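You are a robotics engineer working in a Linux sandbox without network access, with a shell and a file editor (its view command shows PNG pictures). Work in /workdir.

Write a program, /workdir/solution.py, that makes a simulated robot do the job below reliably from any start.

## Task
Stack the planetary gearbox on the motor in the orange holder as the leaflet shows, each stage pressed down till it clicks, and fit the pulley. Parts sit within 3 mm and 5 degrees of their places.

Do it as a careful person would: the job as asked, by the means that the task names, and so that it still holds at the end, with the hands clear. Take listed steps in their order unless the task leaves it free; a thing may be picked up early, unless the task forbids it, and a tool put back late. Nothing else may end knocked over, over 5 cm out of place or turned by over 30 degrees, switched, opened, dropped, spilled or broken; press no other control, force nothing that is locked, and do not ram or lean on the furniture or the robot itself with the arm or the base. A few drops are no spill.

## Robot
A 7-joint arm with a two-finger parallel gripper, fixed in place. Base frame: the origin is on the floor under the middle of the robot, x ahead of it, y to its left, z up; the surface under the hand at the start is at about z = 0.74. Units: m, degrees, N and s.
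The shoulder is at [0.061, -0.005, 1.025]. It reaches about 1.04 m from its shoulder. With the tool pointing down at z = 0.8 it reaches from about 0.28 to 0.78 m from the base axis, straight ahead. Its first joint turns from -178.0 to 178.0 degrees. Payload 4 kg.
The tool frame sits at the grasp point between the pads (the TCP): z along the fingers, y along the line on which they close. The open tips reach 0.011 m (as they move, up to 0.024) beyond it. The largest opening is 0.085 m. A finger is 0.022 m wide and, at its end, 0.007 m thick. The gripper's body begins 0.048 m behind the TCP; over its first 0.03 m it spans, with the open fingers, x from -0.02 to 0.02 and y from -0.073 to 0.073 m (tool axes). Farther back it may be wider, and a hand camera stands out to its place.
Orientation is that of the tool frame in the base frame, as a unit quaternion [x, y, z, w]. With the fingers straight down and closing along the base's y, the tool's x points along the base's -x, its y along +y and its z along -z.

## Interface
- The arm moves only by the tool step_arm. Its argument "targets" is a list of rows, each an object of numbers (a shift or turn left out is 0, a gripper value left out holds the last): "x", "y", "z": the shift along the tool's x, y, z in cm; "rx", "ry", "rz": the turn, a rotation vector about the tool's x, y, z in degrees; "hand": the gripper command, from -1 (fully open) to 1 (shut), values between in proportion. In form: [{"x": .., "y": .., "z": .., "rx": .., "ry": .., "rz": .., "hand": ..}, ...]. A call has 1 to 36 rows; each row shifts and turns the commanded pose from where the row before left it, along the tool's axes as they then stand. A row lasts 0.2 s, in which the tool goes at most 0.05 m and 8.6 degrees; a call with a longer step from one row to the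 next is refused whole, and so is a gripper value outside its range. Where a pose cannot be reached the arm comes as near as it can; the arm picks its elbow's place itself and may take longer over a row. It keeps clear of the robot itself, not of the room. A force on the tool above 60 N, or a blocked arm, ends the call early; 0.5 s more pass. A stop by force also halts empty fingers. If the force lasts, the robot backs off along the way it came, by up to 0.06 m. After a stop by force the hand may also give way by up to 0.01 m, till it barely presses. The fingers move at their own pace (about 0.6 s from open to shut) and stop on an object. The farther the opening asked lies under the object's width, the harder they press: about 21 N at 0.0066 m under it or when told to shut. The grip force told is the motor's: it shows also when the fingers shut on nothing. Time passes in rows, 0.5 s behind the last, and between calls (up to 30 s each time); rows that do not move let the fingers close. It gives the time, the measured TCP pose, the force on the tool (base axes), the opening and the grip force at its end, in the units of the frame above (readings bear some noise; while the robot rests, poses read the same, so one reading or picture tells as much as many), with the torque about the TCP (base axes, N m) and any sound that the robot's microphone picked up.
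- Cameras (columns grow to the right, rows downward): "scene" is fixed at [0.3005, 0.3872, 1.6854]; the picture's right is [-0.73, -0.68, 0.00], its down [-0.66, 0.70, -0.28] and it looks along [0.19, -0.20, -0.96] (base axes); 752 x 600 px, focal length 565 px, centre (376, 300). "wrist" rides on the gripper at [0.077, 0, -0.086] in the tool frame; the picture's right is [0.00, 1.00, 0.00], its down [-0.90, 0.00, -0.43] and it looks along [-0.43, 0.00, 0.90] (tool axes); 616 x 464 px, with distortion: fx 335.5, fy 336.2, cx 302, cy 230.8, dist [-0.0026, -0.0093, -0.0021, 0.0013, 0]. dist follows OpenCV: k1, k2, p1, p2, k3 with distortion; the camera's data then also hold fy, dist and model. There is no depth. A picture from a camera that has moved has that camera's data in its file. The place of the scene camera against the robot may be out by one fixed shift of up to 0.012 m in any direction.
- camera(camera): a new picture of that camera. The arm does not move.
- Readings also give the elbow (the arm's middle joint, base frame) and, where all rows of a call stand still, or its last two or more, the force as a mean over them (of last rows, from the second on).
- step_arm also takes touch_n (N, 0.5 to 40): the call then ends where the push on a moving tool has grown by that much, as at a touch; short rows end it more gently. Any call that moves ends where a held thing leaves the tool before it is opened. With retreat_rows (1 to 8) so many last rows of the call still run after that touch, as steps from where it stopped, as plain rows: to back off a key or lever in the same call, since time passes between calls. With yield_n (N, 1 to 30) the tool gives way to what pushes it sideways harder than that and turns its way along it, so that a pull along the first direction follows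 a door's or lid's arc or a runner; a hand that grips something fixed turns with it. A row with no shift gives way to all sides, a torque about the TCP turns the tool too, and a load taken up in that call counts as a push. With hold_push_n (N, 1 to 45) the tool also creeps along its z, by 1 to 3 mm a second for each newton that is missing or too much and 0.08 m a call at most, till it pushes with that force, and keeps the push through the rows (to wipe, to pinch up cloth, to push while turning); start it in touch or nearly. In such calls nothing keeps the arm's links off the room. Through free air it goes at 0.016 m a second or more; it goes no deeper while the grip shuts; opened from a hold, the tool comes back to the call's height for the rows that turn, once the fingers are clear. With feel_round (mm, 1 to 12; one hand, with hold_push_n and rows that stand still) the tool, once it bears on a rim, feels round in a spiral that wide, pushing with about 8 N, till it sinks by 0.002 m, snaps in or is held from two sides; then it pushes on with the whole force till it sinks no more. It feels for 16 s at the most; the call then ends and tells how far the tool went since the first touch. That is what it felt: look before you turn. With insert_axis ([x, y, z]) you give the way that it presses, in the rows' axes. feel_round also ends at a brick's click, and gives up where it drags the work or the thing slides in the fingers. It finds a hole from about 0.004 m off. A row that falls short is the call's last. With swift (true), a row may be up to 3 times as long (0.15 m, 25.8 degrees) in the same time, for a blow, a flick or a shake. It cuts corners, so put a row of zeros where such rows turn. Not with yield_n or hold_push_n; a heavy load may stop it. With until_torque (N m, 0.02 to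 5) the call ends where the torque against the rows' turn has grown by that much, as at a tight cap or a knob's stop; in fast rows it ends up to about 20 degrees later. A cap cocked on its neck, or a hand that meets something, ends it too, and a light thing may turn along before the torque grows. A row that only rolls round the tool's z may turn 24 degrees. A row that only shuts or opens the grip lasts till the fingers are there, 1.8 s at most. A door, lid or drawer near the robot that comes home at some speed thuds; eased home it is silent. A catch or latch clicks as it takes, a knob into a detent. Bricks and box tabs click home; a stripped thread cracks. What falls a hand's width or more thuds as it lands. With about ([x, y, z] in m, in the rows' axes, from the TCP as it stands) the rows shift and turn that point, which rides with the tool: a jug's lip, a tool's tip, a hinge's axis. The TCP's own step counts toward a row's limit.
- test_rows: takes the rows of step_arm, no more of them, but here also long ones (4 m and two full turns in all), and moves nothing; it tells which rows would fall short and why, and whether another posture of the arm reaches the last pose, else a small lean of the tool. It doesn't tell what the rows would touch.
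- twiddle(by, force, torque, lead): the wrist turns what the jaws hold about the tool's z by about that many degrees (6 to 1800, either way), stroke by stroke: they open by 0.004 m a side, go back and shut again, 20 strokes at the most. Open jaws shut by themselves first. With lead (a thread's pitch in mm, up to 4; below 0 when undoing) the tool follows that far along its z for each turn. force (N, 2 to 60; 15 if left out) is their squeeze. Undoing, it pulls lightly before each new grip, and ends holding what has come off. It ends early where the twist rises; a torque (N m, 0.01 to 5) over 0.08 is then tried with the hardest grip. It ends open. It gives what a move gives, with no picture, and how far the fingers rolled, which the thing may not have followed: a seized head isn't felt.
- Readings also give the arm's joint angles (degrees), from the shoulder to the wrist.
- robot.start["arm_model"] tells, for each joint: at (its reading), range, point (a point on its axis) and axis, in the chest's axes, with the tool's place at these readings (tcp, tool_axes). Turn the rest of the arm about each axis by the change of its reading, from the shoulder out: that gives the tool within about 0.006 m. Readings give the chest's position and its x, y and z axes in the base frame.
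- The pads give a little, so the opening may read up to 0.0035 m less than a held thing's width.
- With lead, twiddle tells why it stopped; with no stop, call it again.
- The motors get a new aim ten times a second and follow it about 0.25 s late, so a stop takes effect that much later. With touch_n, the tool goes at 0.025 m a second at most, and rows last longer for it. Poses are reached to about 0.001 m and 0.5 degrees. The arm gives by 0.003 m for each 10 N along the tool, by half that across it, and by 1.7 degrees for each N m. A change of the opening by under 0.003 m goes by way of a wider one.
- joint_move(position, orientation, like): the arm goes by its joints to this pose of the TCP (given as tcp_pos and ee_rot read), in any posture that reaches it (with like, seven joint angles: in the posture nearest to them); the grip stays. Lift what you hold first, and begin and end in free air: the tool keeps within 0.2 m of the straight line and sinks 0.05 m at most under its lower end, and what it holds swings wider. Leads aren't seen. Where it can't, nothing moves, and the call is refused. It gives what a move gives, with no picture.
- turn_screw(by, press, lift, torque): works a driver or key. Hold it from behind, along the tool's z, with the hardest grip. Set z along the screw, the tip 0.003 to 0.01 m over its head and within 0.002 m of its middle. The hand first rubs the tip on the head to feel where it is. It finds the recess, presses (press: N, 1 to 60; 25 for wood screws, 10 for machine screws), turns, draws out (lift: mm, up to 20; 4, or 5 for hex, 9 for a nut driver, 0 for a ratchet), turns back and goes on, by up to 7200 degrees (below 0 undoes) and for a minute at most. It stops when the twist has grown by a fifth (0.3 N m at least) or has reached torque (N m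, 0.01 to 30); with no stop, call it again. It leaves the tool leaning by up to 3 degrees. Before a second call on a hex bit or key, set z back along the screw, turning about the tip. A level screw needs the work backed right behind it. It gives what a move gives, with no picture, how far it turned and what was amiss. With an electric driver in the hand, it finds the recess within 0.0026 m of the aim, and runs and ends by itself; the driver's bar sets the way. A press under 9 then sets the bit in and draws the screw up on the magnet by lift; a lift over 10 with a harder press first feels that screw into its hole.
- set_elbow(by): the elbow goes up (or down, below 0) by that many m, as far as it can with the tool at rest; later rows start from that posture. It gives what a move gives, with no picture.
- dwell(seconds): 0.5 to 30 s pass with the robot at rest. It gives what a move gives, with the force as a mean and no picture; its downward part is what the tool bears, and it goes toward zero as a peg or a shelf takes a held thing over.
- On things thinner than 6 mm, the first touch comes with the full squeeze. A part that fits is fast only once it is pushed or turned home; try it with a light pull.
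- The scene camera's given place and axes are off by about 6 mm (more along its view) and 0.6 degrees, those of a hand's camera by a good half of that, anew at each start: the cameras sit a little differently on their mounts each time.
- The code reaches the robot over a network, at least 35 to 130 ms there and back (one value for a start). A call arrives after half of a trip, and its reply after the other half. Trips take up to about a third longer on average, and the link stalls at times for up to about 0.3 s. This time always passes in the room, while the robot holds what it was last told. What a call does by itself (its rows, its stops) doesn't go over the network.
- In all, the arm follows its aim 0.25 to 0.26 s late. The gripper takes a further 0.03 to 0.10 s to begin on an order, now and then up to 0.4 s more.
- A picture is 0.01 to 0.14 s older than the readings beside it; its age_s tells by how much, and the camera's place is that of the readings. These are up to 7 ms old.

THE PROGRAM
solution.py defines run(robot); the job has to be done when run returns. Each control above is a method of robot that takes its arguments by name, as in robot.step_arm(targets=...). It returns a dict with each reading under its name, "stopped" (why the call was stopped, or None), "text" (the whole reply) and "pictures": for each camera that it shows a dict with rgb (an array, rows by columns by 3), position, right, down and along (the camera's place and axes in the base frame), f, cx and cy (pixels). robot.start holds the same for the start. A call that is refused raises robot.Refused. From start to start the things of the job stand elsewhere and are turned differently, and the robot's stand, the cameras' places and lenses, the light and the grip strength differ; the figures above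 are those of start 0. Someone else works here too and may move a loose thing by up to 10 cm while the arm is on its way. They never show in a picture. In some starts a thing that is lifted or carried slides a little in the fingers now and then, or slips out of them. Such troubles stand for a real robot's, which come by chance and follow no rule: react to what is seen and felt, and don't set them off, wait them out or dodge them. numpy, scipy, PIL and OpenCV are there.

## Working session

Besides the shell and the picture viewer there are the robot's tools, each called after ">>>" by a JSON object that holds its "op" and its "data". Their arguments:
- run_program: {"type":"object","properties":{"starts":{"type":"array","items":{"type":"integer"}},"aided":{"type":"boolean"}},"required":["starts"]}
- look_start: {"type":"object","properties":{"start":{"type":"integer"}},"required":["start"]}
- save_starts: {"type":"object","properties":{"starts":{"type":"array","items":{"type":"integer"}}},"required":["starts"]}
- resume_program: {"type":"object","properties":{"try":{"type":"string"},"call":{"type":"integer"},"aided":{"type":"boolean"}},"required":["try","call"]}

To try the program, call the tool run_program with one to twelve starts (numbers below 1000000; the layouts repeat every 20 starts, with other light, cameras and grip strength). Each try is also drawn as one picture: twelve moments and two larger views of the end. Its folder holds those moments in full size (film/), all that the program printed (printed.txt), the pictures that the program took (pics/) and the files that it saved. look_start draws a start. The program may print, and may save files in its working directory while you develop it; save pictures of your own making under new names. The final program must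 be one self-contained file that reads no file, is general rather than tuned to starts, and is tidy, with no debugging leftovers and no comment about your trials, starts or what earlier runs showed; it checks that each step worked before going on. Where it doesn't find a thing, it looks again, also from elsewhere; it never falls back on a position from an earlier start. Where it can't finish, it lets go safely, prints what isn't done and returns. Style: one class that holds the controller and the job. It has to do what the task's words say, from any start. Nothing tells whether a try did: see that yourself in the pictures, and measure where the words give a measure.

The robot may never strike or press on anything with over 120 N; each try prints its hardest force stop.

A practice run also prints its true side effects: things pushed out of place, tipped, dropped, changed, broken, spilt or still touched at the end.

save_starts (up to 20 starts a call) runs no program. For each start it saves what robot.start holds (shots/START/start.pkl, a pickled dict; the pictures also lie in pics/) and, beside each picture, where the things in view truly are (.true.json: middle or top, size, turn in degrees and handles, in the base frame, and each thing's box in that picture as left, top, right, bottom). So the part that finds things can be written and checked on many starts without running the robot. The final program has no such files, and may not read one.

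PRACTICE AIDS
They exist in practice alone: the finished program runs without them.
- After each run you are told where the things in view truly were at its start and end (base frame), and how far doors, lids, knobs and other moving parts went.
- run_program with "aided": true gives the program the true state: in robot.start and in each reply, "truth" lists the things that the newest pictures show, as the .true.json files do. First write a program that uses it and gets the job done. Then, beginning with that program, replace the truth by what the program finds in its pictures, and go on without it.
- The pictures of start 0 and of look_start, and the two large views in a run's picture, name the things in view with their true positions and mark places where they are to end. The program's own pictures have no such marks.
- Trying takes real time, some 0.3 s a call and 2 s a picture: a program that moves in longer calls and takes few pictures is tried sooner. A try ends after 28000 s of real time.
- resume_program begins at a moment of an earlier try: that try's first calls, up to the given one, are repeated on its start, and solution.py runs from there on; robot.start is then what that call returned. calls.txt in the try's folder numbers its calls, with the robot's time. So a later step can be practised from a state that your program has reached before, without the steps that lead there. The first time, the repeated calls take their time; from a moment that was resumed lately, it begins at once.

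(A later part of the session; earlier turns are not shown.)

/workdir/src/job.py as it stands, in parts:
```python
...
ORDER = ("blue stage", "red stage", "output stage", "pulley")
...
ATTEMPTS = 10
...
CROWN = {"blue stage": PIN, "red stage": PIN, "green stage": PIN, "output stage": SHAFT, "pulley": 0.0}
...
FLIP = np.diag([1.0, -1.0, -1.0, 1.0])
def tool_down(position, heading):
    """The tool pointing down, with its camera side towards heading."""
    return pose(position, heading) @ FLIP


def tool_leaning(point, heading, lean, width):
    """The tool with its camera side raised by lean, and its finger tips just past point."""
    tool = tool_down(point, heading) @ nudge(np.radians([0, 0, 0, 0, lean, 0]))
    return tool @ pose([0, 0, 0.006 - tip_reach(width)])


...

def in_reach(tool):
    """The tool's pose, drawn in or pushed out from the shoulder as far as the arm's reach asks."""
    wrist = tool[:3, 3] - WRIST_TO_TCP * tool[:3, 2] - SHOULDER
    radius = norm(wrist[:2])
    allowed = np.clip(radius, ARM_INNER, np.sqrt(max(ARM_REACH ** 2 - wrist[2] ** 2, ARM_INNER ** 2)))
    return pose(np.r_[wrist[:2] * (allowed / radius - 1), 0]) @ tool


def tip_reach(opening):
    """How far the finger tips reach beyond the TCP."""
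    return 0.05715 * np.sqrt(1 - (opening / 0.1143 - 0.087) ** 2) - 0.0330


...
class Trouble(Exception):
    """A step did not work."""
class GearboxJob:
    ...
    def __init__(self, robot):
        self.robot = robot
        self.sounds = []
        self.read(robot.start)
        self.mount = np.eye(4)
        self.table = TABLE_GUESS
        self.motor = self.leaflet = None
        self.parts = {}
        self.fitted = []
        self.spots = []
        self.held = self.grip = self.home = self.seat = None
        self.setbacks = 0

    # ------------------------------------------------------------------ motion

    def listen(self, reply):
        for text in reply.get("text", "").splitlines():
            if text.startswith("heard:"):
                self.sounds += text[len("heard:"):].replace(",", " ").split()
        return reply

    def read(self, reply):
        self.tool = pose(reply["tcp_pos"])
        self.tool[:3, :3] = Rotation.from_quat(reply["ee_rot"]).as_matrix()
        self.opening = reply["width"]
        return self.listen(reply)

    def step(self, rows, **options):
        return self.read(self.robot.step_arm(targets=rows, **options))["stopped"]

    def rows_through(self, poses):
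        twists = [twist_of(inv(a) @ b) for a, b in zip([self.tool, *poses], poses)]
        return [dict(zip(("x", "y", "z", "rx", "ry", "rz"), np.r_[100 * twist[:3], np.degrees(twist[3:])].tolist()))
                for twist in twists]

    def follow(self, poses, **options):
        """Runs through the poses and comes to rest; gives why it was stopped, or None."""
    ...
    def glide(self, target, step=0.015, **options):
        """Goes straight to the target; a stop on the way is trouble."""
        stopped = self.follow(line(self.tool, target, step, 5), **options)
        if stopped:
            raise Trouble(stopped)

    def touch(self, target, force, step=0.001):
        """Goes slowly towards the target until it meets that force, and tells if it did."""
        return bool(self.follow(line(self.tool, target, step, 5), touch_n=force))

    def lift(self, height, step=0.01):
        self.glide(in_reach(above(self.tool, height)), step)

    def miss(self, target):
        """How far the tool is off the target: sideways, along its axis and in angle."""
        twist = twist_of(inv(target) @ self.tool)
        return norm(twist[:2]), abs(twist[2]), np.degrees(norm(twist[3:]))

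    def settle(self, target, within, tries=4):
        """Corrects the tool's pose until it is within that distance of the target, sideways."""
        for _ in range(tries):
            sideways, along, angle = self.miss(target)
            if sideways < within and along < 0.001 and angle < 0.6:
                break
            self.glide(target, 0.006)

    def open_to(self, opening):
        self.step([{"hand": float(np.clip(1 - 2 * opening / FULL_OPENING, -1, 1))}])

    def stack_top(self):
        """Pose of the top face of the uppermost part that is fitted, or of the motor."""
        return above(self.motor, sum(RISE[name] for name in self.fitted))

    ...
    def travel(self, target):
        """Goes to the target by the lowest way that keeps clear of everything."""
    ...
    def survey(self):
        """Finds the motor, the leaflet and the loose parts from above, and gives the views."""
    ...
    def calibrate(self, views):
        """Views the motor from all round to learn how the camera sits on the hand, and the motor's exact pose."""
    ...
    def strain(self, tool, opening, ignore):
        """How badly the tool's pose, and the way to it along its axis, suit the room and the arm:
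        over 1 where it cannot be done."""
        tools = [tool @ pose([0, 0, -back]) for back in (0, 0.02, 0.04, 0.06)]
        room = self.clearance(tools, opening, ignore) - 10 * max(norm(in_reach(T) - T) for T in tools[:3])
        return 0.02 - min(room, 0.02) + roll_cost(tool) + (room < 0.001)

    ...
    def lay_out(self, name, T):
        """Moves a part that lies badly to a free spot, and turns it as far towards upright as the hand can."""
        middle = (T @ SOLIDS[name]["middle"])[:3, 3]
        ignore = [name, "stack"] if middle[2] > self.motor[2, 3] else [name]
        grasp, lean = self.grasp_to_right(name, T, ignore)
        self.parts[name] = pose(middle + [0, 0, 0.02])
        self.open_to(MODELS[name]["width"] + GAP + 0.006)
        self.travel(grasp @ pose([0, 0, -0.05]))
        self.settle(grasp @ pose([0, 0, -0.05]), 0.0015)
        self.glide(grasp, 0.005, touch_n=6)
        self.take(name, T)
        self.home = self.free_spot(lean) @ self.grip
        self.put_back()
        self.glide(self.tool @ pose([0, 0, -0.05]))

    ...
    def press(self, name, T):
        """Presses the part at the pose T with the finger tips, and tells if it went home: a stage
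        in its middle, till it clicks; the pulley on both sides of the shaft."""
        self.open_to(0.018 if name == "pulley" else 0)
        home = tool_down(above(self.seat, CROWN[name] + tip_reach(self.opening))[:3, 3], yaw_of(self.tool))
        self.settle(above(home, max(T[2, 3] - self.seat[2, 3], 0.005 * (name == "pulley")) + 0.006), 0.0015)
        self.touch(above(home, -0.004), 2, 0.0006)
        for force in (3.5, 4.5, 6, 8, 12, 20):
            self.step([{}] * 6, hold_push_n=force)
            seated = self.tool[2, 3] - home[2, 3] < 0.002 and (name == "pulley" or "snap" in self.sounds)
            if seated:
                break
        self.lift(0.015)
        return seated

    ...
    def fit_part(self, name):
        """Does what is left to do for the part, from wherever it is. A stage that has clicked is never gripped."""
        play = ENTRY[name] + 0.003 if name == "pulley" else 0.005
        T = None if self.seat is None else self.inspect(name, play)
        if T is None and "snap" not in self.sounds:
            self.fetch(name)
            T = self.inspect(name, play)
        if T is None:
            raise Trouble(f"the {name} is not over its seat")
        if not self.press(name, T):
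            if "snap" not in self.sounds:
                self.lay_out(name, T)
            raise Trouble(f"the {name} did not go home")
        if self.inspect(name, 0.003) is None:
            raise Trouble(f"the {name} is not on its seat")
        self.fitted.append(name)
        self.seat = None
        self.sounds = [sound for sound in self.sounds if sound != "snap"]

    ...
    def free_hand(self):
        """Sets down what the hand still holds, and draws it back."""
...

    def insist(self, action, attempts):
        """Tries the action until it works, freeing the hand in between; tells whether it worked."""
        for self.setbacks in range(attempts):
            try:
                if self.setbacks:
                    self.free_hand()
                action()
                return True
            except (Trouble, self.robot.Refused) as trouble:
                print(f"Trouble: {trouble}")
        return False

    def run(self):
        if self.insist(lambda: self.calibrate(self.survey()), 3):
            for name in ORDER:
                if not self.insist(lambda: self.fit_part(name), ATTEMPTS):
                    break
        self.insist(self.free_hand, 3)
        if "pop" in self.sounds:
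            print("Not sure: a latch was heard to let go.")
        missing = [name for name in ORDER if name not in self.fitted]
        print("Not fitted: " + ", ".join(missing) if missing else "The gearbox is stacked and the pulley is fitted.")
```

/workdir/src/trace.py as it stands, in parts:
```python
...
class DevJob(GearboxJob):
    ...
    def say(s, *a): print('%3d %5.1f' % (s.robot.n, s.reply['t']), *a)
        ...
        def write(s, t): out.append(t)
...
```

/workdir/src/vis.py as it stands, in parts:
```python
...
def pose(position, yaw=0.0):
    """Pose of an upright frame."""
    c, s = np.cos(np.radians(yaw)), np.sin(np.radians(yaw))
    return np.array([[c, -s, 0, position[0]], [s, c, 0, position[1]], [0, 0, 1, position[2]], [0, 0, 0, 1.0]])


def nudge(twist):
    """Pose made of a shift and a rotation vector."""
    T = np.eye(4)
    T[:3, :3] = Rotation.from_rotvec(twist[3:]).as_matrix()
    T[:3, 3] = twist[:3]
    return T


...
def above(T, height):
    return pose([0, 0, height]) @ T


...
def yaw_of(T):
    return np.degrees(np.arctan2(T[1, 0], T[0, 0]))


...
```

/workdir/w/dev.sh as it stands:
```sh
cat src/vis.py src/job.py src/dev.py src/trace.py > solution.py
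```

>>> {"op": "run_program", "data": {"starts": [27,21], "aided": true}}

```text
start 27: the program ran to its end; ended at 391 s after 226 calls; force stops 0; side effects: none; picture: runs/026_start27/film.png
truly, at the start (base frame, m): toothed pulley middle [0.354, 0.4, 0.749], turned -164.0 degrees; blue gear stage middle [0.507, 0.419, 0.753], turned 140.0 degrees; red gear stage middle [0.578, 0.168, 0.753], turned -12.0 degrees; output stage middle [0.69, 0.213, 0.764], turned 179.0 degrees; green gear stage middle [0.453, 0.361, 0.753], turned -53.0 degrees; arm motor middle [0.601, 0.332, 0.785], turned -45.0 degrees; planetary gearbox leaflet middle [0.681, 0.505, 0.873], turned -46.0 degrees
truly, at the end (base frame, m): toothed pulley middle [0.602, 0.333, 0.892], turned -164.0 degrees; blue gear stage middle [0.602, 0.333, 0.834], turned 135.0 degrees; red gear stage middle [0.602, 0.333, 0.854], turned -45.0 degrees; output stage middle [0.602, 0.333, 0.884], turned 135.0 degrees; arm motor middle [0.602, 0.333, 0.785], turned -45.0 degrees; planetary gearbox leaflet middle [0.681, 0.505, 0.873], turned -46.0 degrees; green gear stage middle [0.453, 0.361, 0.753], turned -53.0 degrees; cordless driver middle [0.952, 0.581, 0.768], turned 135.0 degrees
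misses 1 layouts 0 sounds ['snap', 'snap', 'snap', 'pop', 'snap', 'pop', 'pop', 'snap', 'snap', 'pop', 'pop', 'snap']

start 21: the program ran to its end; ended at 394 s after 219 calls; force stops 0; side effects: none; picture: runs/026_start21/film.png
truly, at the start (base frame, m): toothed pulley middle [0.562, -0.127, 0.749], turned 158.0 degrees; blue gear stage middle [0.568, 0.013, 0.753], turned 24.0 degrees; red gear stage middle [0.281, -0.257, 0.753], turned -67.0 degrees; output stage middle [0.189, -0.371, 0.764], turned -122.0 degrees; arm motor middle [0.438, -0.212, 0.785], turned -135.0 degrees; green gear stage middle [0.467, -0.064, 0.753], turned -143.0 degrees; planetary gearbox leaflet middle [0.562, -0.337, 0.873], turned -136.0 degrees
truly, at the end (base frame, m): toothed pulley middle [0.439, -0.212, 0.892], turned 43.0 degrees; blue gear stage middle [0.439, -0.212, 0.834], turned 43.0 degrees; red gear stage middle [0.439, -0.212, 0.854], turned 43.0 degrees; output stage middle [0.439, -0.212, 0.884], turned -137.0 degrees; arm motor middle [0.439, -0.212, 0.785], turned -137.0 degrees; planetary gearbox leaflet middle [0.562, -0.337, 0.873], turned -136.0 degrees; green gear stage middle [0.467, -0.064, 0.753], turned -143.0 degrees; cordless driver middle [0.686, -0.563, 0.768], turned 45.0 degrees
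misses 0 layouts 0 sounds ['snap', 'snap', 'snap', 'pop', 'snap', 'pop', 'pop', 'snap', 'snap', 'pop', 'pop, snap']
```

```bash
cd /workdir && for s in 27 21; do sed '/=====/q' runs/026_start$s/trace.txt | grep -E "push|snap|touch" | cut -c1-100;  grep -E "#|=====|Error|Trouble" runs/026_start$s/trace.txt | cut -c1-150; done
```

```text
   [50 t=90.8] heard: snap
 50  90.8   touch 2 True 3.5
 51  92.5   push 3.5 869.7 [-1.13, -0.63, 3.11]
 85 141.7   touch 2 True 3.9
 86 143.5   push 3.5 890.8 [-0.12, 0.08, 2.79]
   [87 t=145.2] heard: snap
 87 145.2   push 4.5 890.2 [-0.74, -0.22, 4.2]
120 190.0   touch 2 True 5.2
   [121 t=191.7] heard: snap
121 191.7   push 3.5 932.5 [-0.1, -0.14, 2.74]
125 195.4 ===== output stage []
130 203.2 # push 4 [ -0.45  -0.76 112.61] F [0.05 0.64 3.4 ] T [ 0.   -0.01 -0.01] []
131 204.9 # push 5 [ -0.31  -0.62 112.51] F [-0.3   0.59  4.78] T [-0.03 -0.    0.  ] []
132 206.7 # push 6 [ -0.45  -0.76 112.51] F [-0.17  0.52  5.94] T [ 0.04 -0.04 -0.01] []
133 208.4 # push 7 [ -0.38  -0.84 112.51] F [0.25 1.74 6.94] T [ 0.06 -0.06  0.  ] []
134 210.2 # push 8 [ -0.38  -0.69 112.51] F [0.09 1.28 7.81] T [ 0.06 -0.03  0.01] []
135 212.0 # push 9 [ -0.38  -0.98 112.51] F [-0.05  1.73  9.  ] T [ 0.08 -0.02  0.02] []
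136 213.7 # push 10 [ -0.38  -0.84 112.51] F [0.6  2.39 9.91] T [ 0.09 -0.05 -0.01] []
137 215.5 # push 11 [ -0.38  -0.84 112.51] F [ 0.1   1.8  10.85] T [ 0.06 -0.04  0.  ] []
138 217.2 # push 12 [ -0.38  -0.84 112.51] F [-0.18  1.87 11.9 ] T [ 0.04 -0.04  0.04] []
139 219.0 # push 14 [ -0.38  -0.98 112.51] F [ 0.09  2.25 13.67] T [ 0.08 -0.04  0.01] []
140 220.8 # push 16 [ -0.38  -1.12 112.41] F [ 0.15  2.59 15.2 ] T [ 0.1  -0.06 -0.01] ['pop']
141 222.5 # up [ -0.81   0.15 130.51] F [-0.16  0.25  0.04] T [-0.03  0.03  0.02] []
144 235.1 # side touch [ 0.15 47.89 22.11] F [-0.07 -0.21 -0.2 ] T [-0.01 -0.    0.02] []
145 236.9 # side 3 [-0.13 47.6  21.51] F [-0.23  2.43  0.98] T [ 0.02  0.01 -0.01] []
146 238.6 # side 4 [-0.06 47.39 20.71] F [0.29 3.62 1.7 ] T [ 0.01 -0.01  0.03] []
147 240.4 # side 5 [-0.13 47.32 20.41] F [0.81 4.57 2.12] T [-0.03 -0.    0.04] []
148 242.1 # side 6 [ 0.16 47.32 20.41] F [-0.06  5.62  2.94] T [ 0.01  0.01 -0.01] ['snap']
149 244.5 # back [ 0.87 78.65 61.91] F [ 0.09 -0.14  0.28] T [-0.03  0.03 -0.02] []
153 255.9 # push 4 [ -0.45  -0.2  112.71] F [0.24 1.06 3.43] T [ 0.02 -0.02 -0.02] []
154 257.6 # push 5 [ -0.45  -0.2  112.61] F [0.1  1.19 4.66] T [ 0.01  0.   -0.01] []
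155 259.4 # push 6 [ -0.45  -0.34 112.61] F [0.28 1.85 5.68] T [ 0.01 -0.04  0.  ] []
156 261.1 # push 7 [ -0.45  -0.34 112.61] F [0.63 2.06 6.6 ] T [ 0.06 -0.04  0.04] []
157 262.9 # push 8 [ -0.45  -0.34 112.61] F [0.7  2.4  7.72] T [ 0.08 -0.01  0.02] []
158 264.6 # push 9 [ -0.45  -0.48 112.51] F [0.61 2.77 9.04] T [ 0.04 -0.01  0.02] ['pop']
159 266.4 # up [ -1.02   0.65 135.61] F [ 0.08  0.06 -0.13] T [ 0.02  0.01 -0.04] []
163 273.6 # push 4 [ -0.1   -0.69 112.61] F [0.15 0.69 3.37] T [ 0.05 -0.01  0.02] []
164 275.4 # push 5 [ -0.1   -0.69 112.61] F [0.58 0.79 4.43] T [ 0.05 -0.04 -0.01] []
165 277.1 # push 6 [ -0.1   -0.69 112.51] F [0.54 1.06 5.63] T [ 0.04 -0.04 -0.01] []
166 278.9 # push 7 [ -0.24  -0.84 112.51] F [0.5  1.59 6.91] T [ 0.08 -0.01 -0.02] []
167 280.6 # push 8 [ -0.17  -0.91 112.51] F [0.52 2.57 7.92] T [ 0.04 -0.01 -0.01] []
168 282.4 # push 9 [ -0.17  -0.91 112.51] F [0.61 2.67 8.75] T [ 0.11 -0.05  0.  ] []
169 284.1 # push 10 [ -0.24  -0.98 112.51] F [0.78 3.01 9.54] T [ 0.12 -0.05 -0.03] []
170 285.9 # push 11 [ -0.31  -1.19 112.21] F [ 0.55  3.3  10.86] T [ 0.08 -0.02  0.  ] ['pop']
171 287.6 # up [ -1.09  -0.13 133.91] F [ 0.25 -0.1   0.2 ] T [0.01 0.04 0.02] ['snap']
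174 300.1 # side touch [-0.48 47.53 41.41] F [ 0.5  -0.78  0.1 ] T [-0.02  0.01  0.  ] []
175 301.8 # side 3 [-0.62 47.25 40.41] F [0.06 2.48 1.32] T [0.02 0.02 0.01] []
176 303.6 # side 4 [-0.62 47.25 40.41] F [-0.18  3.51  2.04] T [-0.01 -0.01 -0.03] []
177 305.3 # side 5 [-0.69 47.18 40.51] F [0.18 4.2  2.51] T [-0.03  0.01  0.05] ['snap']
178 307.7 # back [ 0.37 79.14 81.91] F [-0.06  0.08 -0.05] T [-0.06 -0.01  0.01] []
212 363.1 # pulley [  0.1    1.2  124.51] F [0.15 0.19 0.07] T [ 0.01  0.04 -0.01] []
216 372.7 # pulley 4 [ -0.61  -0.49 105.81] F [0.38 0.89 3.73] T [ 0.04 -0.02 -0.03] []
217 374.4 # pulley 6 [ -0.54  -0.56 105.81] F [0.66 1.58 5.76] T [ 0.06 -0.04  0.01] []
218 376.2 # pulley 8 [ -0.61  -0.63 105.81] F [0.58 1.94 7.43] T [ 0.1  -0.03  0.01] []
219 377.9 # pulley 10 [ -0.61  -0.49 105.81] F [0.63 2.37 9.69] T [ 0.13 -0.09  0.02] []
220 379.7 # pulley 12 [ -0.61  -0.49 105.81] F [ 0.63  2.78 11.75] T [ 0.17 -0.07 -0.01] []
221 381.4 # pulley 14 [ -0.61  -0.49 105.81] F [ 0.72  3.27 13.52] T [ 0.19 -0.05  0.01] []
222 383.2 # pulley 16 [ -0.54  -0.56 105.81] F [ 0.94  4.   15.59] T [ 0.23 -0.07 -0.01] []
223 385.1 # pulley 20 [ -0.54  -0.7  105.71] F [ 0.83  5.16 19.38] T [ 0.28 -0.13  0.02] ['pop']
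224 386.9 # pulley 25 [ -0.61  -1.34 105.41] F [ 1.16  5.82 23.67] T [ 0.31 -0.13 -0.02] ['pop']
225 388.6 # pulley 35 [ -0.61  -1.62 105.31] F [ 1.53  6.83 32.79] T [ 0.43 -0.15 -0.01] []
 48  89.2   touch 2 True 4.6
   [49 t=91.0] heard: snap
 49  91.0   push 3.5 869.9 [-0.12, 0.63, 3.24]
 77 134.3   touch 2 True 4.6
   [78 t=136.3] heard: snap
 78 136.3   push 3.5 890.4 [-0.5, 0.17, 2.72]
   [109 t=181.3] heard: snap
109 181.3   touch 2 True 5.0
110 183.1   push 3.5 932.8 [-0.53, 0.36, 3.25]
114 186.8 ===== output stage []
119 194.8 # push 4 [  0.04  -0.14 113.11] F [0.09 1.4  3.83] T [ 0.05 -0.02  0.01] []
120 196.5 # push 5 [  0.04  -0.14 113.11] F [-0.31  1.29  4.59] T [ 0.01 -0.04  0.05] []
121 198.3 # push 6 [  0.04  -0.28 113.01] F [-0.46  1.43  5.99] T [0.01 0.01 0.01] []
122 200.1 # push 7 [  0.04  -0.42 113.01] F [-0.18  1.59  6.86] T [0.03 0.03 0.01] []
123 201.8 # push 8 [  0.05  -0.56 113.01] F [-0.14  1.62  7.85] T [0.05 0.01 0.03] []
124 203.6 # push 9 [  0.12  -0.63 113.01] F [-0.5   2.2   9.28] T [0.09 0.01 0.01] []
125 205.4 # push 10 [  0.05  -0.7  113.01] F [-0.47  2.11  9.72] T [0.07 0.   0.01] []
126 207.2 # push 11 [  0.49  -1.26 112.91] F [-0.7   2.47 11.18] T [0.07 0.   0.01] ['pop']
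127 209.0 # up [  0.39  -0.2  135.71] F [ 0.25 -0.06  0.2 ] T [0.02 0.01 0.  ] []
130 221.2 # side touch [-49.23  -1.42  23.91] F [-0.35 -0.22 -0.4 ] T [-0.04  0.03  0.  ] []
131 223.1 # side 3 [-49.16  -1.35  23.61] F [-2.38  0.01  1.25] T [0.02 0.01 0.01] []
132 224.9 # side 4 [-48.95  -1.41  23.31] F [-3.83  0.74  1.37] T [0.01 0.   0.05] []
133 226.7 # side 5 [-48.6   -1.05  23.21] F [-4.54  0.64  2.1 ] T [-0.03 -0.    0.  ] []
134 228.4 # side 6 [-48.46  -1.19  21.11] F [-4.89  0.62  1.96] T [0.04 0.02 0.01] []
135 230.2 # side 8 [-48.53  -1.26  20.81] F [-6.8   1.63  3.69] T [ 0.   -0.01  0.03] ['snap']
136 232.6 # back [-76.15   0.68  60.81] F [0.11 0.02 0.23] T [ 0.01 -0.01  0.03] []
140 244.1 # push 4 [  0.5    1.22 112.91] F [-0.7   1.03  4.29] T [ 0.01  0.06 -0.04] []
141 245.8 # push 5 [  0.51   1.08 112.81] F [-0.64  1.37  4.85] T [ 0.03 -0.01  0.01] []
142 247.6 # push 6 [  0.51   1.08 112.81] F [-0.9   1.62  6.22] T [0.06 0.02 0.03] []
143 249.4 # push 7 [  0.51   1.08 112.81] F [-0.59  1.63  6.43] T [ 0.03  0.03 -0.03] []
144 251.1 # push 8 [  0.58   1.01 112.81] F [-1.07  1.87  7.92] T [0.1  0.   0.01] []
145 252.9 # push 9 [  0.65   0.8  112.71] F [-0.63  2.2   9.  ] T [0.09 0.02 0.  ] ['pop']
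146 254.7 # up [  0.79   1.22 138.31] F [-0.29  0.23 -0.14] T [-0.04 -0.04  0.02] []
151 262.7 # push 4 [  1.19  -1.24 112.91] F [-0.15  1.17  3.71] T [ 0.06 -0.01  0.01] []
152 264.5 # push 5 [  1.26  -1.31 112.81] F [-0.31  1.66  5.23] T [0.   0.   0.01] []
153 266.3 # push 6 [  1.26  -1.31 112.81] F [-0.03  1.68  5.76] T [0.07 0.   0.02] []
154 268.1 # push 7 [  1.2   -1.38 112.81] F [0.3  1.48 6.54] T [0.04 0.   0.02] []
155 269.8 # push 8 [  1.2   -1.38 112.81] F [0.48 1.7  8.1 ] T [ 0.08 -0.01  0.  ] []
156 271.6 # push 9 [  1.2   -1.38 112.81] F [-0.32  1.88  9.22] T [ 0.05 -0.03  0.02] []
157 273.3 # push 10 [  1.27  -1.45 112.81] F [-0.53  2.44  9.63] T [ 0.06  0.01 -0.01] []
158 275.1 # push 11 [  1.12  -1.31 112.81] F [ 0.04  1.15 10.93] T [ 0.02 -0.01  0.03] []
159 276.9 # push 12 [  1.12  -1.31 112.81] F [-0.1   1.53 11.66] T [0.04 0.01 0.01] []
160 278.6 # push 14 [  1.13  -1.46 112.81] F [-0.22  1.94 13.8 ] T [ 0.11 -0.    0.  ] []
161 280.4 # push 16 [  1.2   -1.38 112.81] F [-0.3   2.14 15.66] T [ 0.08 -0.03 -0.02] []
162 282.2 # push 20 [  1.2   -1.38 112.81] F [-0.6   2.63 19.5 ] T [0.07 0.   0.02] []
163 284.0 # push 25 [  1.2   -1.81 112.31] F [-1.19  3.84 24.32] T [ 0.13  0.05 -0.03] ['pop']
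164 285.8 # up [  0.69  -1.04 128.71] F [0.07 0.26 0.07] T [ 0.04 -0.03  0.01] ['snap']
167 297.9 # side touch [-48.86   1.14  43.31] F [-0.28 -0.15 -0.3 ] T [0.02 0.04 0.01] []
168 299.7 # side 3 [-48.85   0.71  42.31] F [-2.24  0.13  1.14] T [-0.04  0.03 -0.01] []
169 301.4 # side 4 [-48.5    0.51  41.41] F [-3.85  0.49  1.74] T [0.01 0.03 0.03] []
170 303.2 # side 5 [-48.22   0.66  41.11] F [-4.61  0.08  1.75] T [-0.01  0.01  0.02] []
171 305.0 # side 6 [-48.5    0.65  40.91] F [-5.21  0.38  3.55] T [-0.01 -0.04 -0.02] ['snap']
172 307.3 # back [-77.02   1.66  81.01] F [ 0.22 -0.12  0.18] T [-0.03  0.01 -0.03] []
205 366.8 # pulley [  0.12   0.73 125.41] F [-0.01 -0.14  0.27] T [-0.04 -0.01  0.01] []
209 376.2 # pulley 4 [ -0.4   -0.42 106.01] F [-0.19  0.83  3.98] T [-0.01  0.02  0.  ] []
210 378.0 # pulley 6 [ -0.4   -0.42 106.01] F [-0.3   1.26  5.79] T [0.08 0.01 0.01] []
211 379.8 # pulley 8 [ -0.33  -0.49 106.01] F [-0.19  1.95  7.69] T [ 0.1   0.05 -0.01] []
212 381.5 # pulley 10 [ -0.33  -0.49 106.01] F [-0.68  2.59  9.91] T [0.08 0.07 0.04] []
213 383.3 # pulley 12 [ -0.33  -0.49 106.01] F [-0.91  2.73 11.77] T [0.16 0.06 0.01] []
214 385.1 # pulley 14 [ -0.4   -0.56 106.01] F [-0.92  2.97 13.48] T [0.2  0.08 0.  ] []
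215 386.8 # pulley 16 [ -0.39  -0.71 106.01] F [-1.17  3.56 15.81] T [0.22 0.07 0.04] []
216 388.6 # pulley 20 [ -0.39  -0.85 105.91] F [-1.55  4.09 19.35] T [0.2  0.09 0.  ] ['pop']
217 390.4 # pulley 25 [ -0.46  -0.78 105.81] F [-2.37  5.57 24.32] T [0.28 0.08 0.01] []
218 392.1 # pulley 35 [ -0.24  -1.12 105.41] F [-2.28  6.21 33.54] T [0.44 0.14 0.01] ['pop', 'snap']
```

```bash
cd /workdir && python3 - <<'E'
s=open('src/job.py').read()
s=s.replace('''        self.sounds = []
''','''        self.latches = 0
        self.clicked = False
''')
s=s.replace('''    def listen(self, reply):
        for text in reply.get("text", "").splitlines():
            if text.startswith("heard:"):
                self.sounds += text[len("heard:"):].replace(",", " ").split()
        return reply
''','''    def listen(self, reply):
        """Counts the latches that are shut: one snaps as it takes and pops as it lets go."""
        heard = " ".join(text for text in reply.get("text", "").splitlines() if text.startswith("heard:"))
        self.latches += heard.count("snap") - heard.count("pop")
        self.clicked |= "snap" in heard
        return reply
''')
s=s.replace('(name == "pulley" or "snap" in self.sounds)','(name == "pulley" or self.clicked)')
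s=s.replace('if T is None and "snap" not in self.sounds:','if T is None and not self.clicked:')
s=s.replace('            if "snap" not in self.sounds:','            if not self.clicked:')
s=s.replace('''        self.seat = None
        self.sounds = [sound for sound in self.sounds if sound != "snap"]
''','''        self.seat = None

    def loose_latches(self):
        return max(0, len([name for name in self.fitted if name != "pulley"]) - self.latches)

    def relatch(self):
        """While a latch is open, bears down on the wall of each stage in turn with a leaning finger tip."""
        for level in range(len(self.fitted[:3])):
            if not self.loose_latches():
                return
            walls = [self.motor @ pose([0, 0, 0.015 + 0.02 * level], turn) @ pose([-0.025, 0, 0]) @ FLIP
                     for turn in range(0, 360, 90)]
            tools = [wall @ nudge(np.radians([0, 0, 0, 0, 40, 0])) @ pose([-0.011, 0, -tip_reach(0)]) for wall in walls]
            tool = min(tools, key=lambda T: self.strain(along(T, -0.02), 0, []))
            self.open_to(0)
            self.travel(along(tool, -0.05))
            self.glide(along(tool, -0.008), 0.008, touch_n=6)
            self.touch(along(tool, 0.006), 2, 0.0006)
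            shut = self.latches
            for force in (5, 6, 8, 10):
                if self.latches == shut:
                    self.step([{}] * 6, hold_push_n=force)
            self.glide(along(tool, -0.05), 0.008)
        if self.loose_latches():
            raise Trouble("a stage has come unlatched")
''')
s=s.replace('''def in_reach(tool):''','''def along(tool, distance):
    return tool @ pose([0, 0, distance])


def in_reach(tool):''')
import re
s=s.replace("tool @ pose([0, 0, 0.006 - tip_reach(width)])","along(tool, 0.006 - tip_reach(width))")
s=s.replace("tool @ pose([0, 0, -back])","along(tool, -back)")
s=s.replace("grasp @ pose([0, 0, -0.05])","along(grasp, -0.05)").replace("self.tool @ pose([0, 0, -0.05])","along(self.tool, -0.05)")
s=s.replace('''            sideways, along, angle = self.miss(target)
            if sideways < within and along < 0.001''','''            sideways, lengthways, angle = self.miss(target)
            if sideways < within and lengthways < 0.001''')
a=s.index("    def insist(self")
s=s[:a]+'''    def insist(self, action, attempts):
        """Tries the action until it works, freeing the hand in between; tells whether it worked."""
        for attempt in range(attempts):
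            self.setbacks = attempt
            try:
                if attempt:
                    self.free_hand()
                action()
                return True
            except (Trouble, self.robot.Refused) as trouble:
                print(f"Trouble: {trouble}")
        return False

    def run(self):
        if self.insist(lambda: self.calibrate(self.survey()), 3):
            for name in ORDER:
                self.clicked = False
                if not self.insist(lambda: self.fit_part(name), ATTEMPTS):
                    break
                self.insist(self.relatch, 2)
        self.insist(self.free_hand, 3)
        undone = [f"the {name} is not fitted" for name in ORDER if name not in self.fitted]
        undone += ["a stage is not latched"] * self.loose_latches()
        print("Not done: " + "; ".join(undone) if undone else "The gearbox is stacked and the pulley is fitted.")
'''
open('src/job.py','w').write(s)
E
grep -n "along\b" src/vis.py src/job.py | grep -v "along(" | cut -c1-140; grep -n "sounds" src/job.py src/trace.py
cat > src/exp8.py <<'E'
def MAIN(j):
    real = j.relatch; rng = np.random.default_rng(int(abs(j.tool[0,3])*1e5)); done = set()
    def relatch():
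        name = j.fitted[-1]
        if name != 'blue stage' and name not in done:
            done.add(name)
            j.open_to(0.018 if name == 'pulley' else 0)
            home = tool_down(above(j.stack_top(), CROWN[name] + tip_reach(j.opening))[:3, 3], yaw_of(j.tool))
            j.settle(above(home, 0.011), 0.0015); j.touch(above(home, -0.004), 2, 0.0006)
            goal = 1 + (name == 'pulley')
            for f in (8, 10, 12, 14, 16, 20, 25, 30, 35):
                j.step([{}] * 6, hold_push_n=f)
                if j.loose_latches() >= goal: break
            j.lift(0.03); j.say('# provoked', name, j.loose_latches())
        real(); j.say('# after', j.loose_latches())
    j.relatch = relatch
    j.run()
E
sh w/dev.sh; cat src/exp8.py >> solution.py; python3 -c "import solution"
```

```text
src/vis.py:185:    T[:3, :3] = Rotation.from_matrix(np.c_[picture["right"], picture["down"], picture["along"]]).as_matrix()
src/vis.py:265:        along = np.clip((to_post * run).sum(1) / ((run * run).sum(1) + 1e-12), 0, 1)
src/vis.py:266:        keep &= norm(to_post - along[:, None] * run, axis=1) > radius
src/vis.py:280:    pixels that it crosses per metre along the camera's axes, and its offset in pixels;
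src/job.py:120:    """Poses along the straight way from start to end, at most step and turn apart."""
src/job.py:218:        """How far the tool is off the target: sideways, along its axis and in angle."""
src/job.py:420:        """How badly the tool's pose, and the way to it along its axis, suit the room and the arm:
src/trace.py:60:    print('misses', text.count('miss ['), 'layouts', text.count('LAY OUT'), 'sounds', [l.split('heard: ')[1] for l in L if 'heard: ' in l])
```

>>> {"op": "run_program", "data": {"starts": [30,31,32,33,34,35], "aided": true}}

```text
start 30: the program ran to its end; ended at 403 s after 232 calls; force stops 0; side effects: none; picture: runs/027_start30/film.png
truly, at the start (base frame, m): toothed pulley middle [0.488, -0.479, 0.749], turned -107.0 degrees; blue gear stage middle [0.17, -0.428, 0.753], turned -109.0 degrees; red gear stage middle [0.379, -0.508, 0.753], turned -97.0 degrees; output stage middle [0.008, -0.411, 0.764], turned 149.0 degrees; green gear stage middle [0.385, -0.425, 0.753], turned 172.0 degrees
truly, at the end (base frame, m): toothed pulley middle [0.26, -0.511, 0.893], turned -120.0 degrees; blue gear stage middle [0.26, -0.511, 0.834], turned 0.0 degrees; red gear stage middle [0.26, -0.511, 0.854], turned 180.0 degrees; output stage middle [0.26, -0.511, 0.885], turned 180.0 degrees; arm motor middle [0.26, -0.511, 0.785], turned 180.0 degrees; green gear stage middle [0.385, -0.425, 0.753], turned 172.0 degrees; planetary gearbox leaflet middle [0.286, -0.694, 0.873], turned -177.0 degrees
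misses 5 layouts 0 sounds ['snap', 'snap', 'pop', 'snap', 'snap', 'pop', 'snap', 'pop', 'pop', 'snap', 'snap']
The gearbox is stacked and the pulley is fitted.

start 31: the program ran to its end; ended at 399 s after 233 calls; force stops 0; side effects: none; picture: runs/027_start31/film.png
truly, at the start (base frame, m): toothed pulley middle [0.578, -0.057, 0.749], turned 176.0 degrees; blue gear stage middle [0.426, -0.19, 0.753], turned 6.0 degrees; red gear stage middle [0.398, -0.381, 0.753], turned -16.0 degrees; output stage middle [0.302, -0.476, 0.764], turned -12.0 degrees; arm motor middle [0.509, -0.283, 0.785], turned -135.0 degrees; planetary gearbox leaflet middle [0.623, -0.409, 0.873], turned -140.0 degrees
truly, at the end (base frame, m): toothed pulley middle [0.51, -0.283, 0.893], turned 105.0 degrees; blue gear stage middle [0.51, -0.284, 0.834], turned 45.0 degrees; red gear stage middle [0.51, -0.284, 0.854], turned 45.0 degrees; output stage middle [0.51, -0.284, 0.885], turned 45.0 degrees; arm motor middle [0.51, -0.284, 0.785], turned -135.0 degrees; green gear stage middle [0.537, -0.134, 0.753], turned -143.0 degrees; planetary gearbox leaflet middle [0.623, -0.409, 0.873], turned -140.0 degrees
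misses 4 layouts 0 sounds ['snap', 'snap', 'pop', 'snap', 'snap', 'pop', 'snap', 'pop', 'pop', 'snap', 'snap']
The gearbox is stacked and the pulley is fitted.

start 32: the program ran to its end; ended at 383 s after 213 calls; force stops 0; side effects: none; picture: runs/027_start32/film.png
truly, at the start (base frame, m): toothed pulley middle [0.497, -0.171, 0.749], turned 127.0 degrees; blue gear stage middle [0.486, -0.041, 0.753], turned 107.0 degrees; red gear stage middle [0.335, -0.19, 0.753], turned 19.0 degrees; output stage middle [0.285, -0.346, 0.764], turned 124.0 degrees; arm motor middle [0.403, -0.248, 0.785], turned -135.0 degrees; planetary gearbox leaflet middle [0.47, -0.46, 0.873], turned -136.0 degrees; green gear stage middle [0.431, -0.099, 0.753], turned -143.0 degrees
truly, at the end (base frame, m): toothed pulley middle [0.403, -0.247, 0.893], turned 104.0 degrees; blue gear stage middle [0.404, -0.247, 0.834], turned 43.0 degrees; red gear stage middle [0.404, -0.247, 0.854], turned -137.0 degrees; output stage middle [0.404, -0.247, 0.885], turned -137.0 degrees; arm motor middle [0.404, -0.247, 0.785], turned -137.0 degrees; planetary gearbox leaflet middle [0.47, -0.46, 0.873], turned -136.0 degrees; green gear stage middle [0.431, -0.099, 0.753], turned -143.0 degrees
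misses 3 layouts 0 sounds ['snap', 'snap', 'pop', 'snap', 'snap', 'pop', 'snap', 'pop', 'snap']
The gearbox is stacked and the pulley is fitted.

start 33: the program ran to its end; ended at 389 s after 227 calls; force stops 0; side effects: none; picture: runs/027_start33/film.png
truly, at the start (base frame, m): toothed pulley middle [0.658, -0.094, 0.749], turned -68.0 degrees; blue gear stage middle [0.422, -0.413, 0.753], turned 22.0 degrees; red gear stage middle [0.307, -0.433, 0.753], turned -180.0 degrees; output stage middle [0.405, -0.244, 0.764], turned -135.0 degrees; arm motor middle [0.509, -0.283, 0.785], turned -135.0 degrees
truly, at the end (base frame, m): toothed pulley middle [0.51, -0.283, 0.893], turned -76.0 degrees; blue gear stage middle [0.51, -0.284, 0.834], turned 45.0 degrees; red gear stage middle [0.51, -0.284, 0.854], turned -135.0 degrees; output stage middle [0.51, -0.284, 0.885], turned -135.0 degrees; arm motor middle [0.51, -0.284, 0.785], turned -135.0 degrees; green gear stage middle [0.537, -0.134, 0.753], turned -143.0 degrees; planetary gearbox leaflet middle [0.63, -0.427, 0.873], turned -135.0 degrees
misses 1 layouts 0 sounds ['snap', 'snap', 'pop', 'snap', 'snap', 'pop, pop', 'snap', 'snap', 'pop', 'snap']
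The gearbox is stacked and the pulley is fitted.

start 34: the program ran to its end; ended at 459 s after 261 calls; force stops 0; side effects: none; picture: runs/027_start34/film.png
truly, at the start (base frame, m): toothed pulley middle [0.498, 0.297, 0.749], turned -52.0 degrees; blue gear stage middle [0.562, 0.517, 0.753], turned -119.0 degrees; red gear stage middle [0.523, 0.196, 0.753], turned 67.0 degrees; output stage middle [0.601, 0.042, 0.764], turned 78.0 degrees
truly, at the end (base frame, m): toothed pulley middle [0.611, 0.26, 0.893], turned -149.0 degrees; blue gear stage middle [0.611, 0.26, 0.834], turned -89.0 degrees; red gear stage middle [0.611, 0.26, 0.854], turned -89.0 degrees; output stage middle [0.611, 0.26, 0.885], turned 91.0 degrees; arm motor middle [0.611, 0.26, 0.785], turned -89.0 degrees; green gear stage middle [0.525, 0.385, 0.753], turned -98.0 degrees; planetary gearbox leaflet middle [0.8, 0.321, 0.873], turned -92.0 degrees
misses 10 layouts 0 sounds ['snap', 'snap', 'pop', 'snap', 'snap', 'pop', 'snap', 'pop', 'pop', 'snap', 'snap']
The gearbox is stacked and the pulley is fitted.

start 35: the program ran to its end; ended at 431 s after 262 calls; force stops 0; side effects: none; picture: runs/027_start35/film.png
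truly, at the start (base frame, m): toothed pulley middle [0.55, -0.114, 0.749], turned -98.0 degrees; blue gear stage middle [0.419, -0.253, 0.753], turned -59.0 degrees; red gear stage middle [0.263, -0.376, 0.753], turned 153.0 degrees; output stage middle [0.364, -0.309, 0.764], turned -145.0 degrees; green gear stage middle [0.502, -0.17, 0.753], turned -143.0 degrees; arm motor middle [0.474, -0.318, 0.785], turned -135.0 degrees; planetary gearbox leaflet middle [0.587, -0.411, 0.873], turned -134.0 degrees
truly, at the end (base frame, m): toothed pulley middle [0.474, -0.319, 0.893], turned -135.0 degrees; blue gear stage middle [0.474, -0.319, 0.834], turned 45.0 degrees; red gear stage middle [0.474, -0.319, 0.854], turned -135.0 degrees; output stage middle [0.474, -0.319, 0.885], turned -135.0 degrees; arm motor middle [0.474, -0.319, 0.785], turned -135.0 degrees; green gear stage middle [0.502, -0.17, 0.753], turned -143.0 degrees; planetary gearbox leaflet middle [0.587, -0.411, 0.873], turned -134.0 degrees
truly, parts that move: cordless driver trigger slides from 0 (shut) to 7 (open) mm: -0 at the start, -0 to -0 on the way, -0 at the end
misses 8 layouts 0 sounds ['snap', 'snap', 'pop', 'snap', 'snap', 'pop', 'snap', 'pop', 'pop', 'snap', 'snap']
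The gearbox is stacked and the pulley is fitted.
```

```bash
cd /workdir && for d in runs/027_start*; do echo $d; grep -E "#|Error|Trouble|heard" $d/trace.txt | cut -c1-100 | tr '\n' ';' | sed 's/  */ /g'; echo; done
```

```text
runs/027_start30
 [74 t=121.5] heard: snap; 78 125.6 # after 0; [105 t=169.3] heard: snap; [119 t=193.3] heard: pop;120 195.1 # provoked red stage 1; [125 t=207.8] heard: snap;126 210.2 # after 0; [155 t=254.7] heard: snap; [164 t=269.8] heard: pop;165 271.7 # provoked output stage 1; [170 t=284.6] heard: snap;171 287.0 # after 0; [191 t=321.2] heard: pop; [214 t=361.0] heard: pop; [215 t=362.8] heard: snap;215 362.8 # provoked pulley 1; [230 t=398.6] heard: snap;231 401.2 # after 0;
runs/027_start31
 [51 t=91.1] heard: snap; 55 95.0 # after 0; [88 t=143.7] heard: snap; [102 t=167.7] heard: pop;103 169.4 # provoked red stage 1; [109 t=186.7] heard: snap;110 189.1 # after 0; [153 t=251.3] heard: snap; [163 t=268.4] heard: pop;164 270.1 # provoked output stage 1; [169 t=283.3] heard: snap;170 285.7 # after 0; [212 t=354.3] heard: pop; [215 t=359.6] heard: pop; [216 t=361.4] heard: snap;216 361.4 # provoked pulley 1; [231 t=395.1] heard: snap;232 397.5 # after 0;
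runs/027_start32
 [52 t=93.7] heard: snap; 57 99.3 # after 0; [96 t=161.6] heard: snap; [110 t=185.7] heard: pop;111 187.5 # provoked red stage 1; [116 t=203.0] heard: snap;117 205.4 # after 0; [142 t=248.0] heard: snap; [152 t=265.1] heard: pop;153 266.9 # provoked output stage 1; [160 t=283.6] heard: snap;161 285.9 # after 0; [201 t=354.9] heard: pop;205 362.1 # provoked pulley 1; [211 t=379.0] heard: snap;212 381.4 # after 0;
runs/027_start33
 [49 t=86.8] heard: snap; 53 90.7 # after 0; [81 t=133.3] heard: snap; [95 t=156.5] heard: pop; 96 158.3 # provoked red stage 1; [100 t=168.6] heard: snap;105 177.9 # after 0; [138 t=225.8] heard: snap; [154 t=250.8] heard: pop, pop; [155 t=252.5] heard: snap;155 252.5 # provoked output stage 1; [170 t=288.3] heard: snap;171 290.7 # after 0; [217 t=365.1] heard: pop;220 370.3 # provoked pulley 1; [225 t=384.4] heard: snap;226 386.9 # after 0;
runs/027_start34
 [50 t=95.9] heard: snap; 54 99.8 # after 0; [93 t=167.3] heard: snap; [107 t=192.7] heard: pop;108 194.6 # provoked red stage 1; [114 t=211.8] heard: snap;115 214.2 # after 0; [175 t=299.6] heard: snap; [187 t=320.7] heard: pop;188 322.5 # provoked output stage 1; [194 t=335.9] heard: snap;195 338.4 # after 0; [216 t=374.3] heard: pop; [243 t=419.7] heard: pop; [244 t=421.6] heard: snap;244 421.6 # provoked pulley 1; [259 t=454.4] heard: snap;260 456.9 # after 0;
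runs/027_start35
 [50 t=91.3] heard: snap; 54 95.0 # after 0; [83 t=138.6] heard: snap; [97 t=162.2] heard: pop; 98 163.9 # provoked red stage 1; [103 t=179.0] heard: snap;104 181.3 # after 0; [180 t=278.5] heard: snap; [190 t=294.9] heard: pop;191 296.6 # provoked output stage 1; [195 t=308.0] heard: snap;200 317.4 # after 0; [240 t=383.8] heard: pop; [244 t=390.8] heard: pop;244 390.8 # provoked pulley 2; [248 t=403.4] heard: snap; [260 t=426.9] heard: snap;261 429.3 # after 0;
```

```bash
cd /workdir && sed -n '/^171 /,/^205 /p' runs/027_start30/trace.txt | cut -c1-140; sed -n '/^195 /,/^236 /p' runs/027_start34/trace.txt | cut -c1-140; for d in runs/023* runs/027*; do sed -n '/pick pulley/,$p' $d/trace.txt | grep -c "miss \["; done | tr '\n' ' '
```

```text
171 287.0 # after 0
171 287.0 pick pulley
180 301.6   locate [ 0.09  0.06 -0.06  0.   -0.   -0.33]
180 301.6   take [-54.2, 61.8, -14.1, 58.6, 14.2, 60.9, -7.1] [-0.1, -1.4, -0.8]
182 305.5  picked roll 1 force 37 [-54.2, 57.9, -14.3, 56.9, 13.2, 66.2, -6.4]
185 311.4  grip [-1.26 -0.25  8.54] moved [-1.05 -0.03  1.21] [-0.44 -1.82  0.72]
185 311.4   locate [ 0.22 -0.2   0.32  0.   -0.   -0.07]
185 311.4  present roll 9 [ 0.22 -0.2  -0.07]
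   [191 t=321.2] heard: pop
191 321.2   touch 4 True 8.3
191 321.2   IN   [ 0.82  0.19 13.28 -0.22  0.18  0.01] F [-1.1  1.3  0.1]
195 324.8   locate [-0.22  0.45 -0.47  1.65  0.77 -0.04]
195 324.8  inspect True ([0.26, -0.511, 0.893], -120.0, 0)
198 333.2   touch 2 True 4.5
199 335.0   push 3.5 925.7 [-0.49, 0.78, 3.08]
203 338.9   locate [-0.27  0.24 -0.31  1.32  0.21  1.26]
203 338.9  inspect True ([0.26, -0.511, 0.893], -120.0, 0)
206 346.5   touch 2 True 4.4
207 348.3   push 8 925.6 [-0.45, 1.63, 6.87]
208 350.1   push 10 925.6 [-1.06, 2.31, 9.96]
209 351.9   push 12 925.6 [-0.9, 2.58, 11.61]
210 353.7   push 14 925.6 [-1.21, 2.9, 13.83]
211 355.5   push 16 925.6 [-1.6, 3.58, 15.47]
212 357.4   push 20 925.6 [-2.3, 4.77, 19.46]
213 359.2   push 25 925.6 [-2.85, 6.01, 24.05]
   [214 t=361.0] heard: pop
214 361.0   push 30 925.5 [-3.04, 7.02, 29.23]
   [215 t=362.8] heard: snap
215 362.8 # provoked pulley 1
219 375.2   touch 2 True 3.0
220 377.2   push 5 844.2 [-0.75, 4.4, 2.01]
221 379.0   push 6 843.5 [-0.24, 5.15, 2.18]
222 380.8   push 8 843.0 [0.63, 7.39, 3.98]
223 382.6   push 10 842.3 [0.32, 8.64, 4.41]
228 394.9   touch 2 True 0.5
229 396.8   push 5 859.4 [-0.36, 3.47, 1.53]
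   [230 t=398.6] heard: snap
230 398.6   push 6 858.8 [-0.18, 5.36, 2.22]
231 401.2 # after 0
231 401.2 RECOVER 0.0 [ 259.8 -431.4  903.1]
The gearbox is stacked and the pulley is fitted.
195 338.4 # after 0
195 338.4 pick pulley
204 354.1   locate [ 0.23  0.2   0.33 -0.   -0.    0.31]
204 354.1   take [16.3, 53.3, -31.2, 87.2, 33.4, 49.5, 52.9] [0.9, 0.2, -0.3]
206 358.0  picked roll 79 force 36 [14.5, 49.5, -34.7, 85.4, 31.9, 55.6, 54.2]
209 364.0  grip [ 1.85  0.95 11.04] moved [1.08 1.18 2.37] [ 0.15 -2.27 -1.6 ]
209 364.0   locate [-0.21 -0.08  0.2   0.    0.   -0.05]
209 364.0  present roll -10 [-0.21 -0.08 -0.05]
   [216 t=374.3] heard: pop
216 374.3   touch 4 True 16.5
216 374.3   miss [-0.08 -0.2  21.48  0.3   0.28  0.04] F [-0.12 -1.3  -0.7 ]
221 382.2   touch 4 False 0.2
221 382.2   IN   [-0.27 -0.4   5.17 -0.18 -0.1  -0.29] F [ 1.66 -1.45  1.65]
225 386.0   locate [-0.13  0.3   0.69 -0.07 -0.71  0.35]
225 386.0  inspect True ([0.611, 0.26, 0.893], -149.0, 0)
228 394.1   touch 2 True 4.5
229 396.0   push 3.5 925.5 [-0.88, -0.67, 2.87]
233 399.9   locate [-0.14 -0.    0.2  -0.56 -0.6   0.85]
233 399.9  inspect True ([0.611, 0.26, 0.893], -149.0, 0)
236 406.9   touch 2 True 4.8
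0 0 0 0 0 0 0 0 0 0 0 0 0 0 1 0 
```

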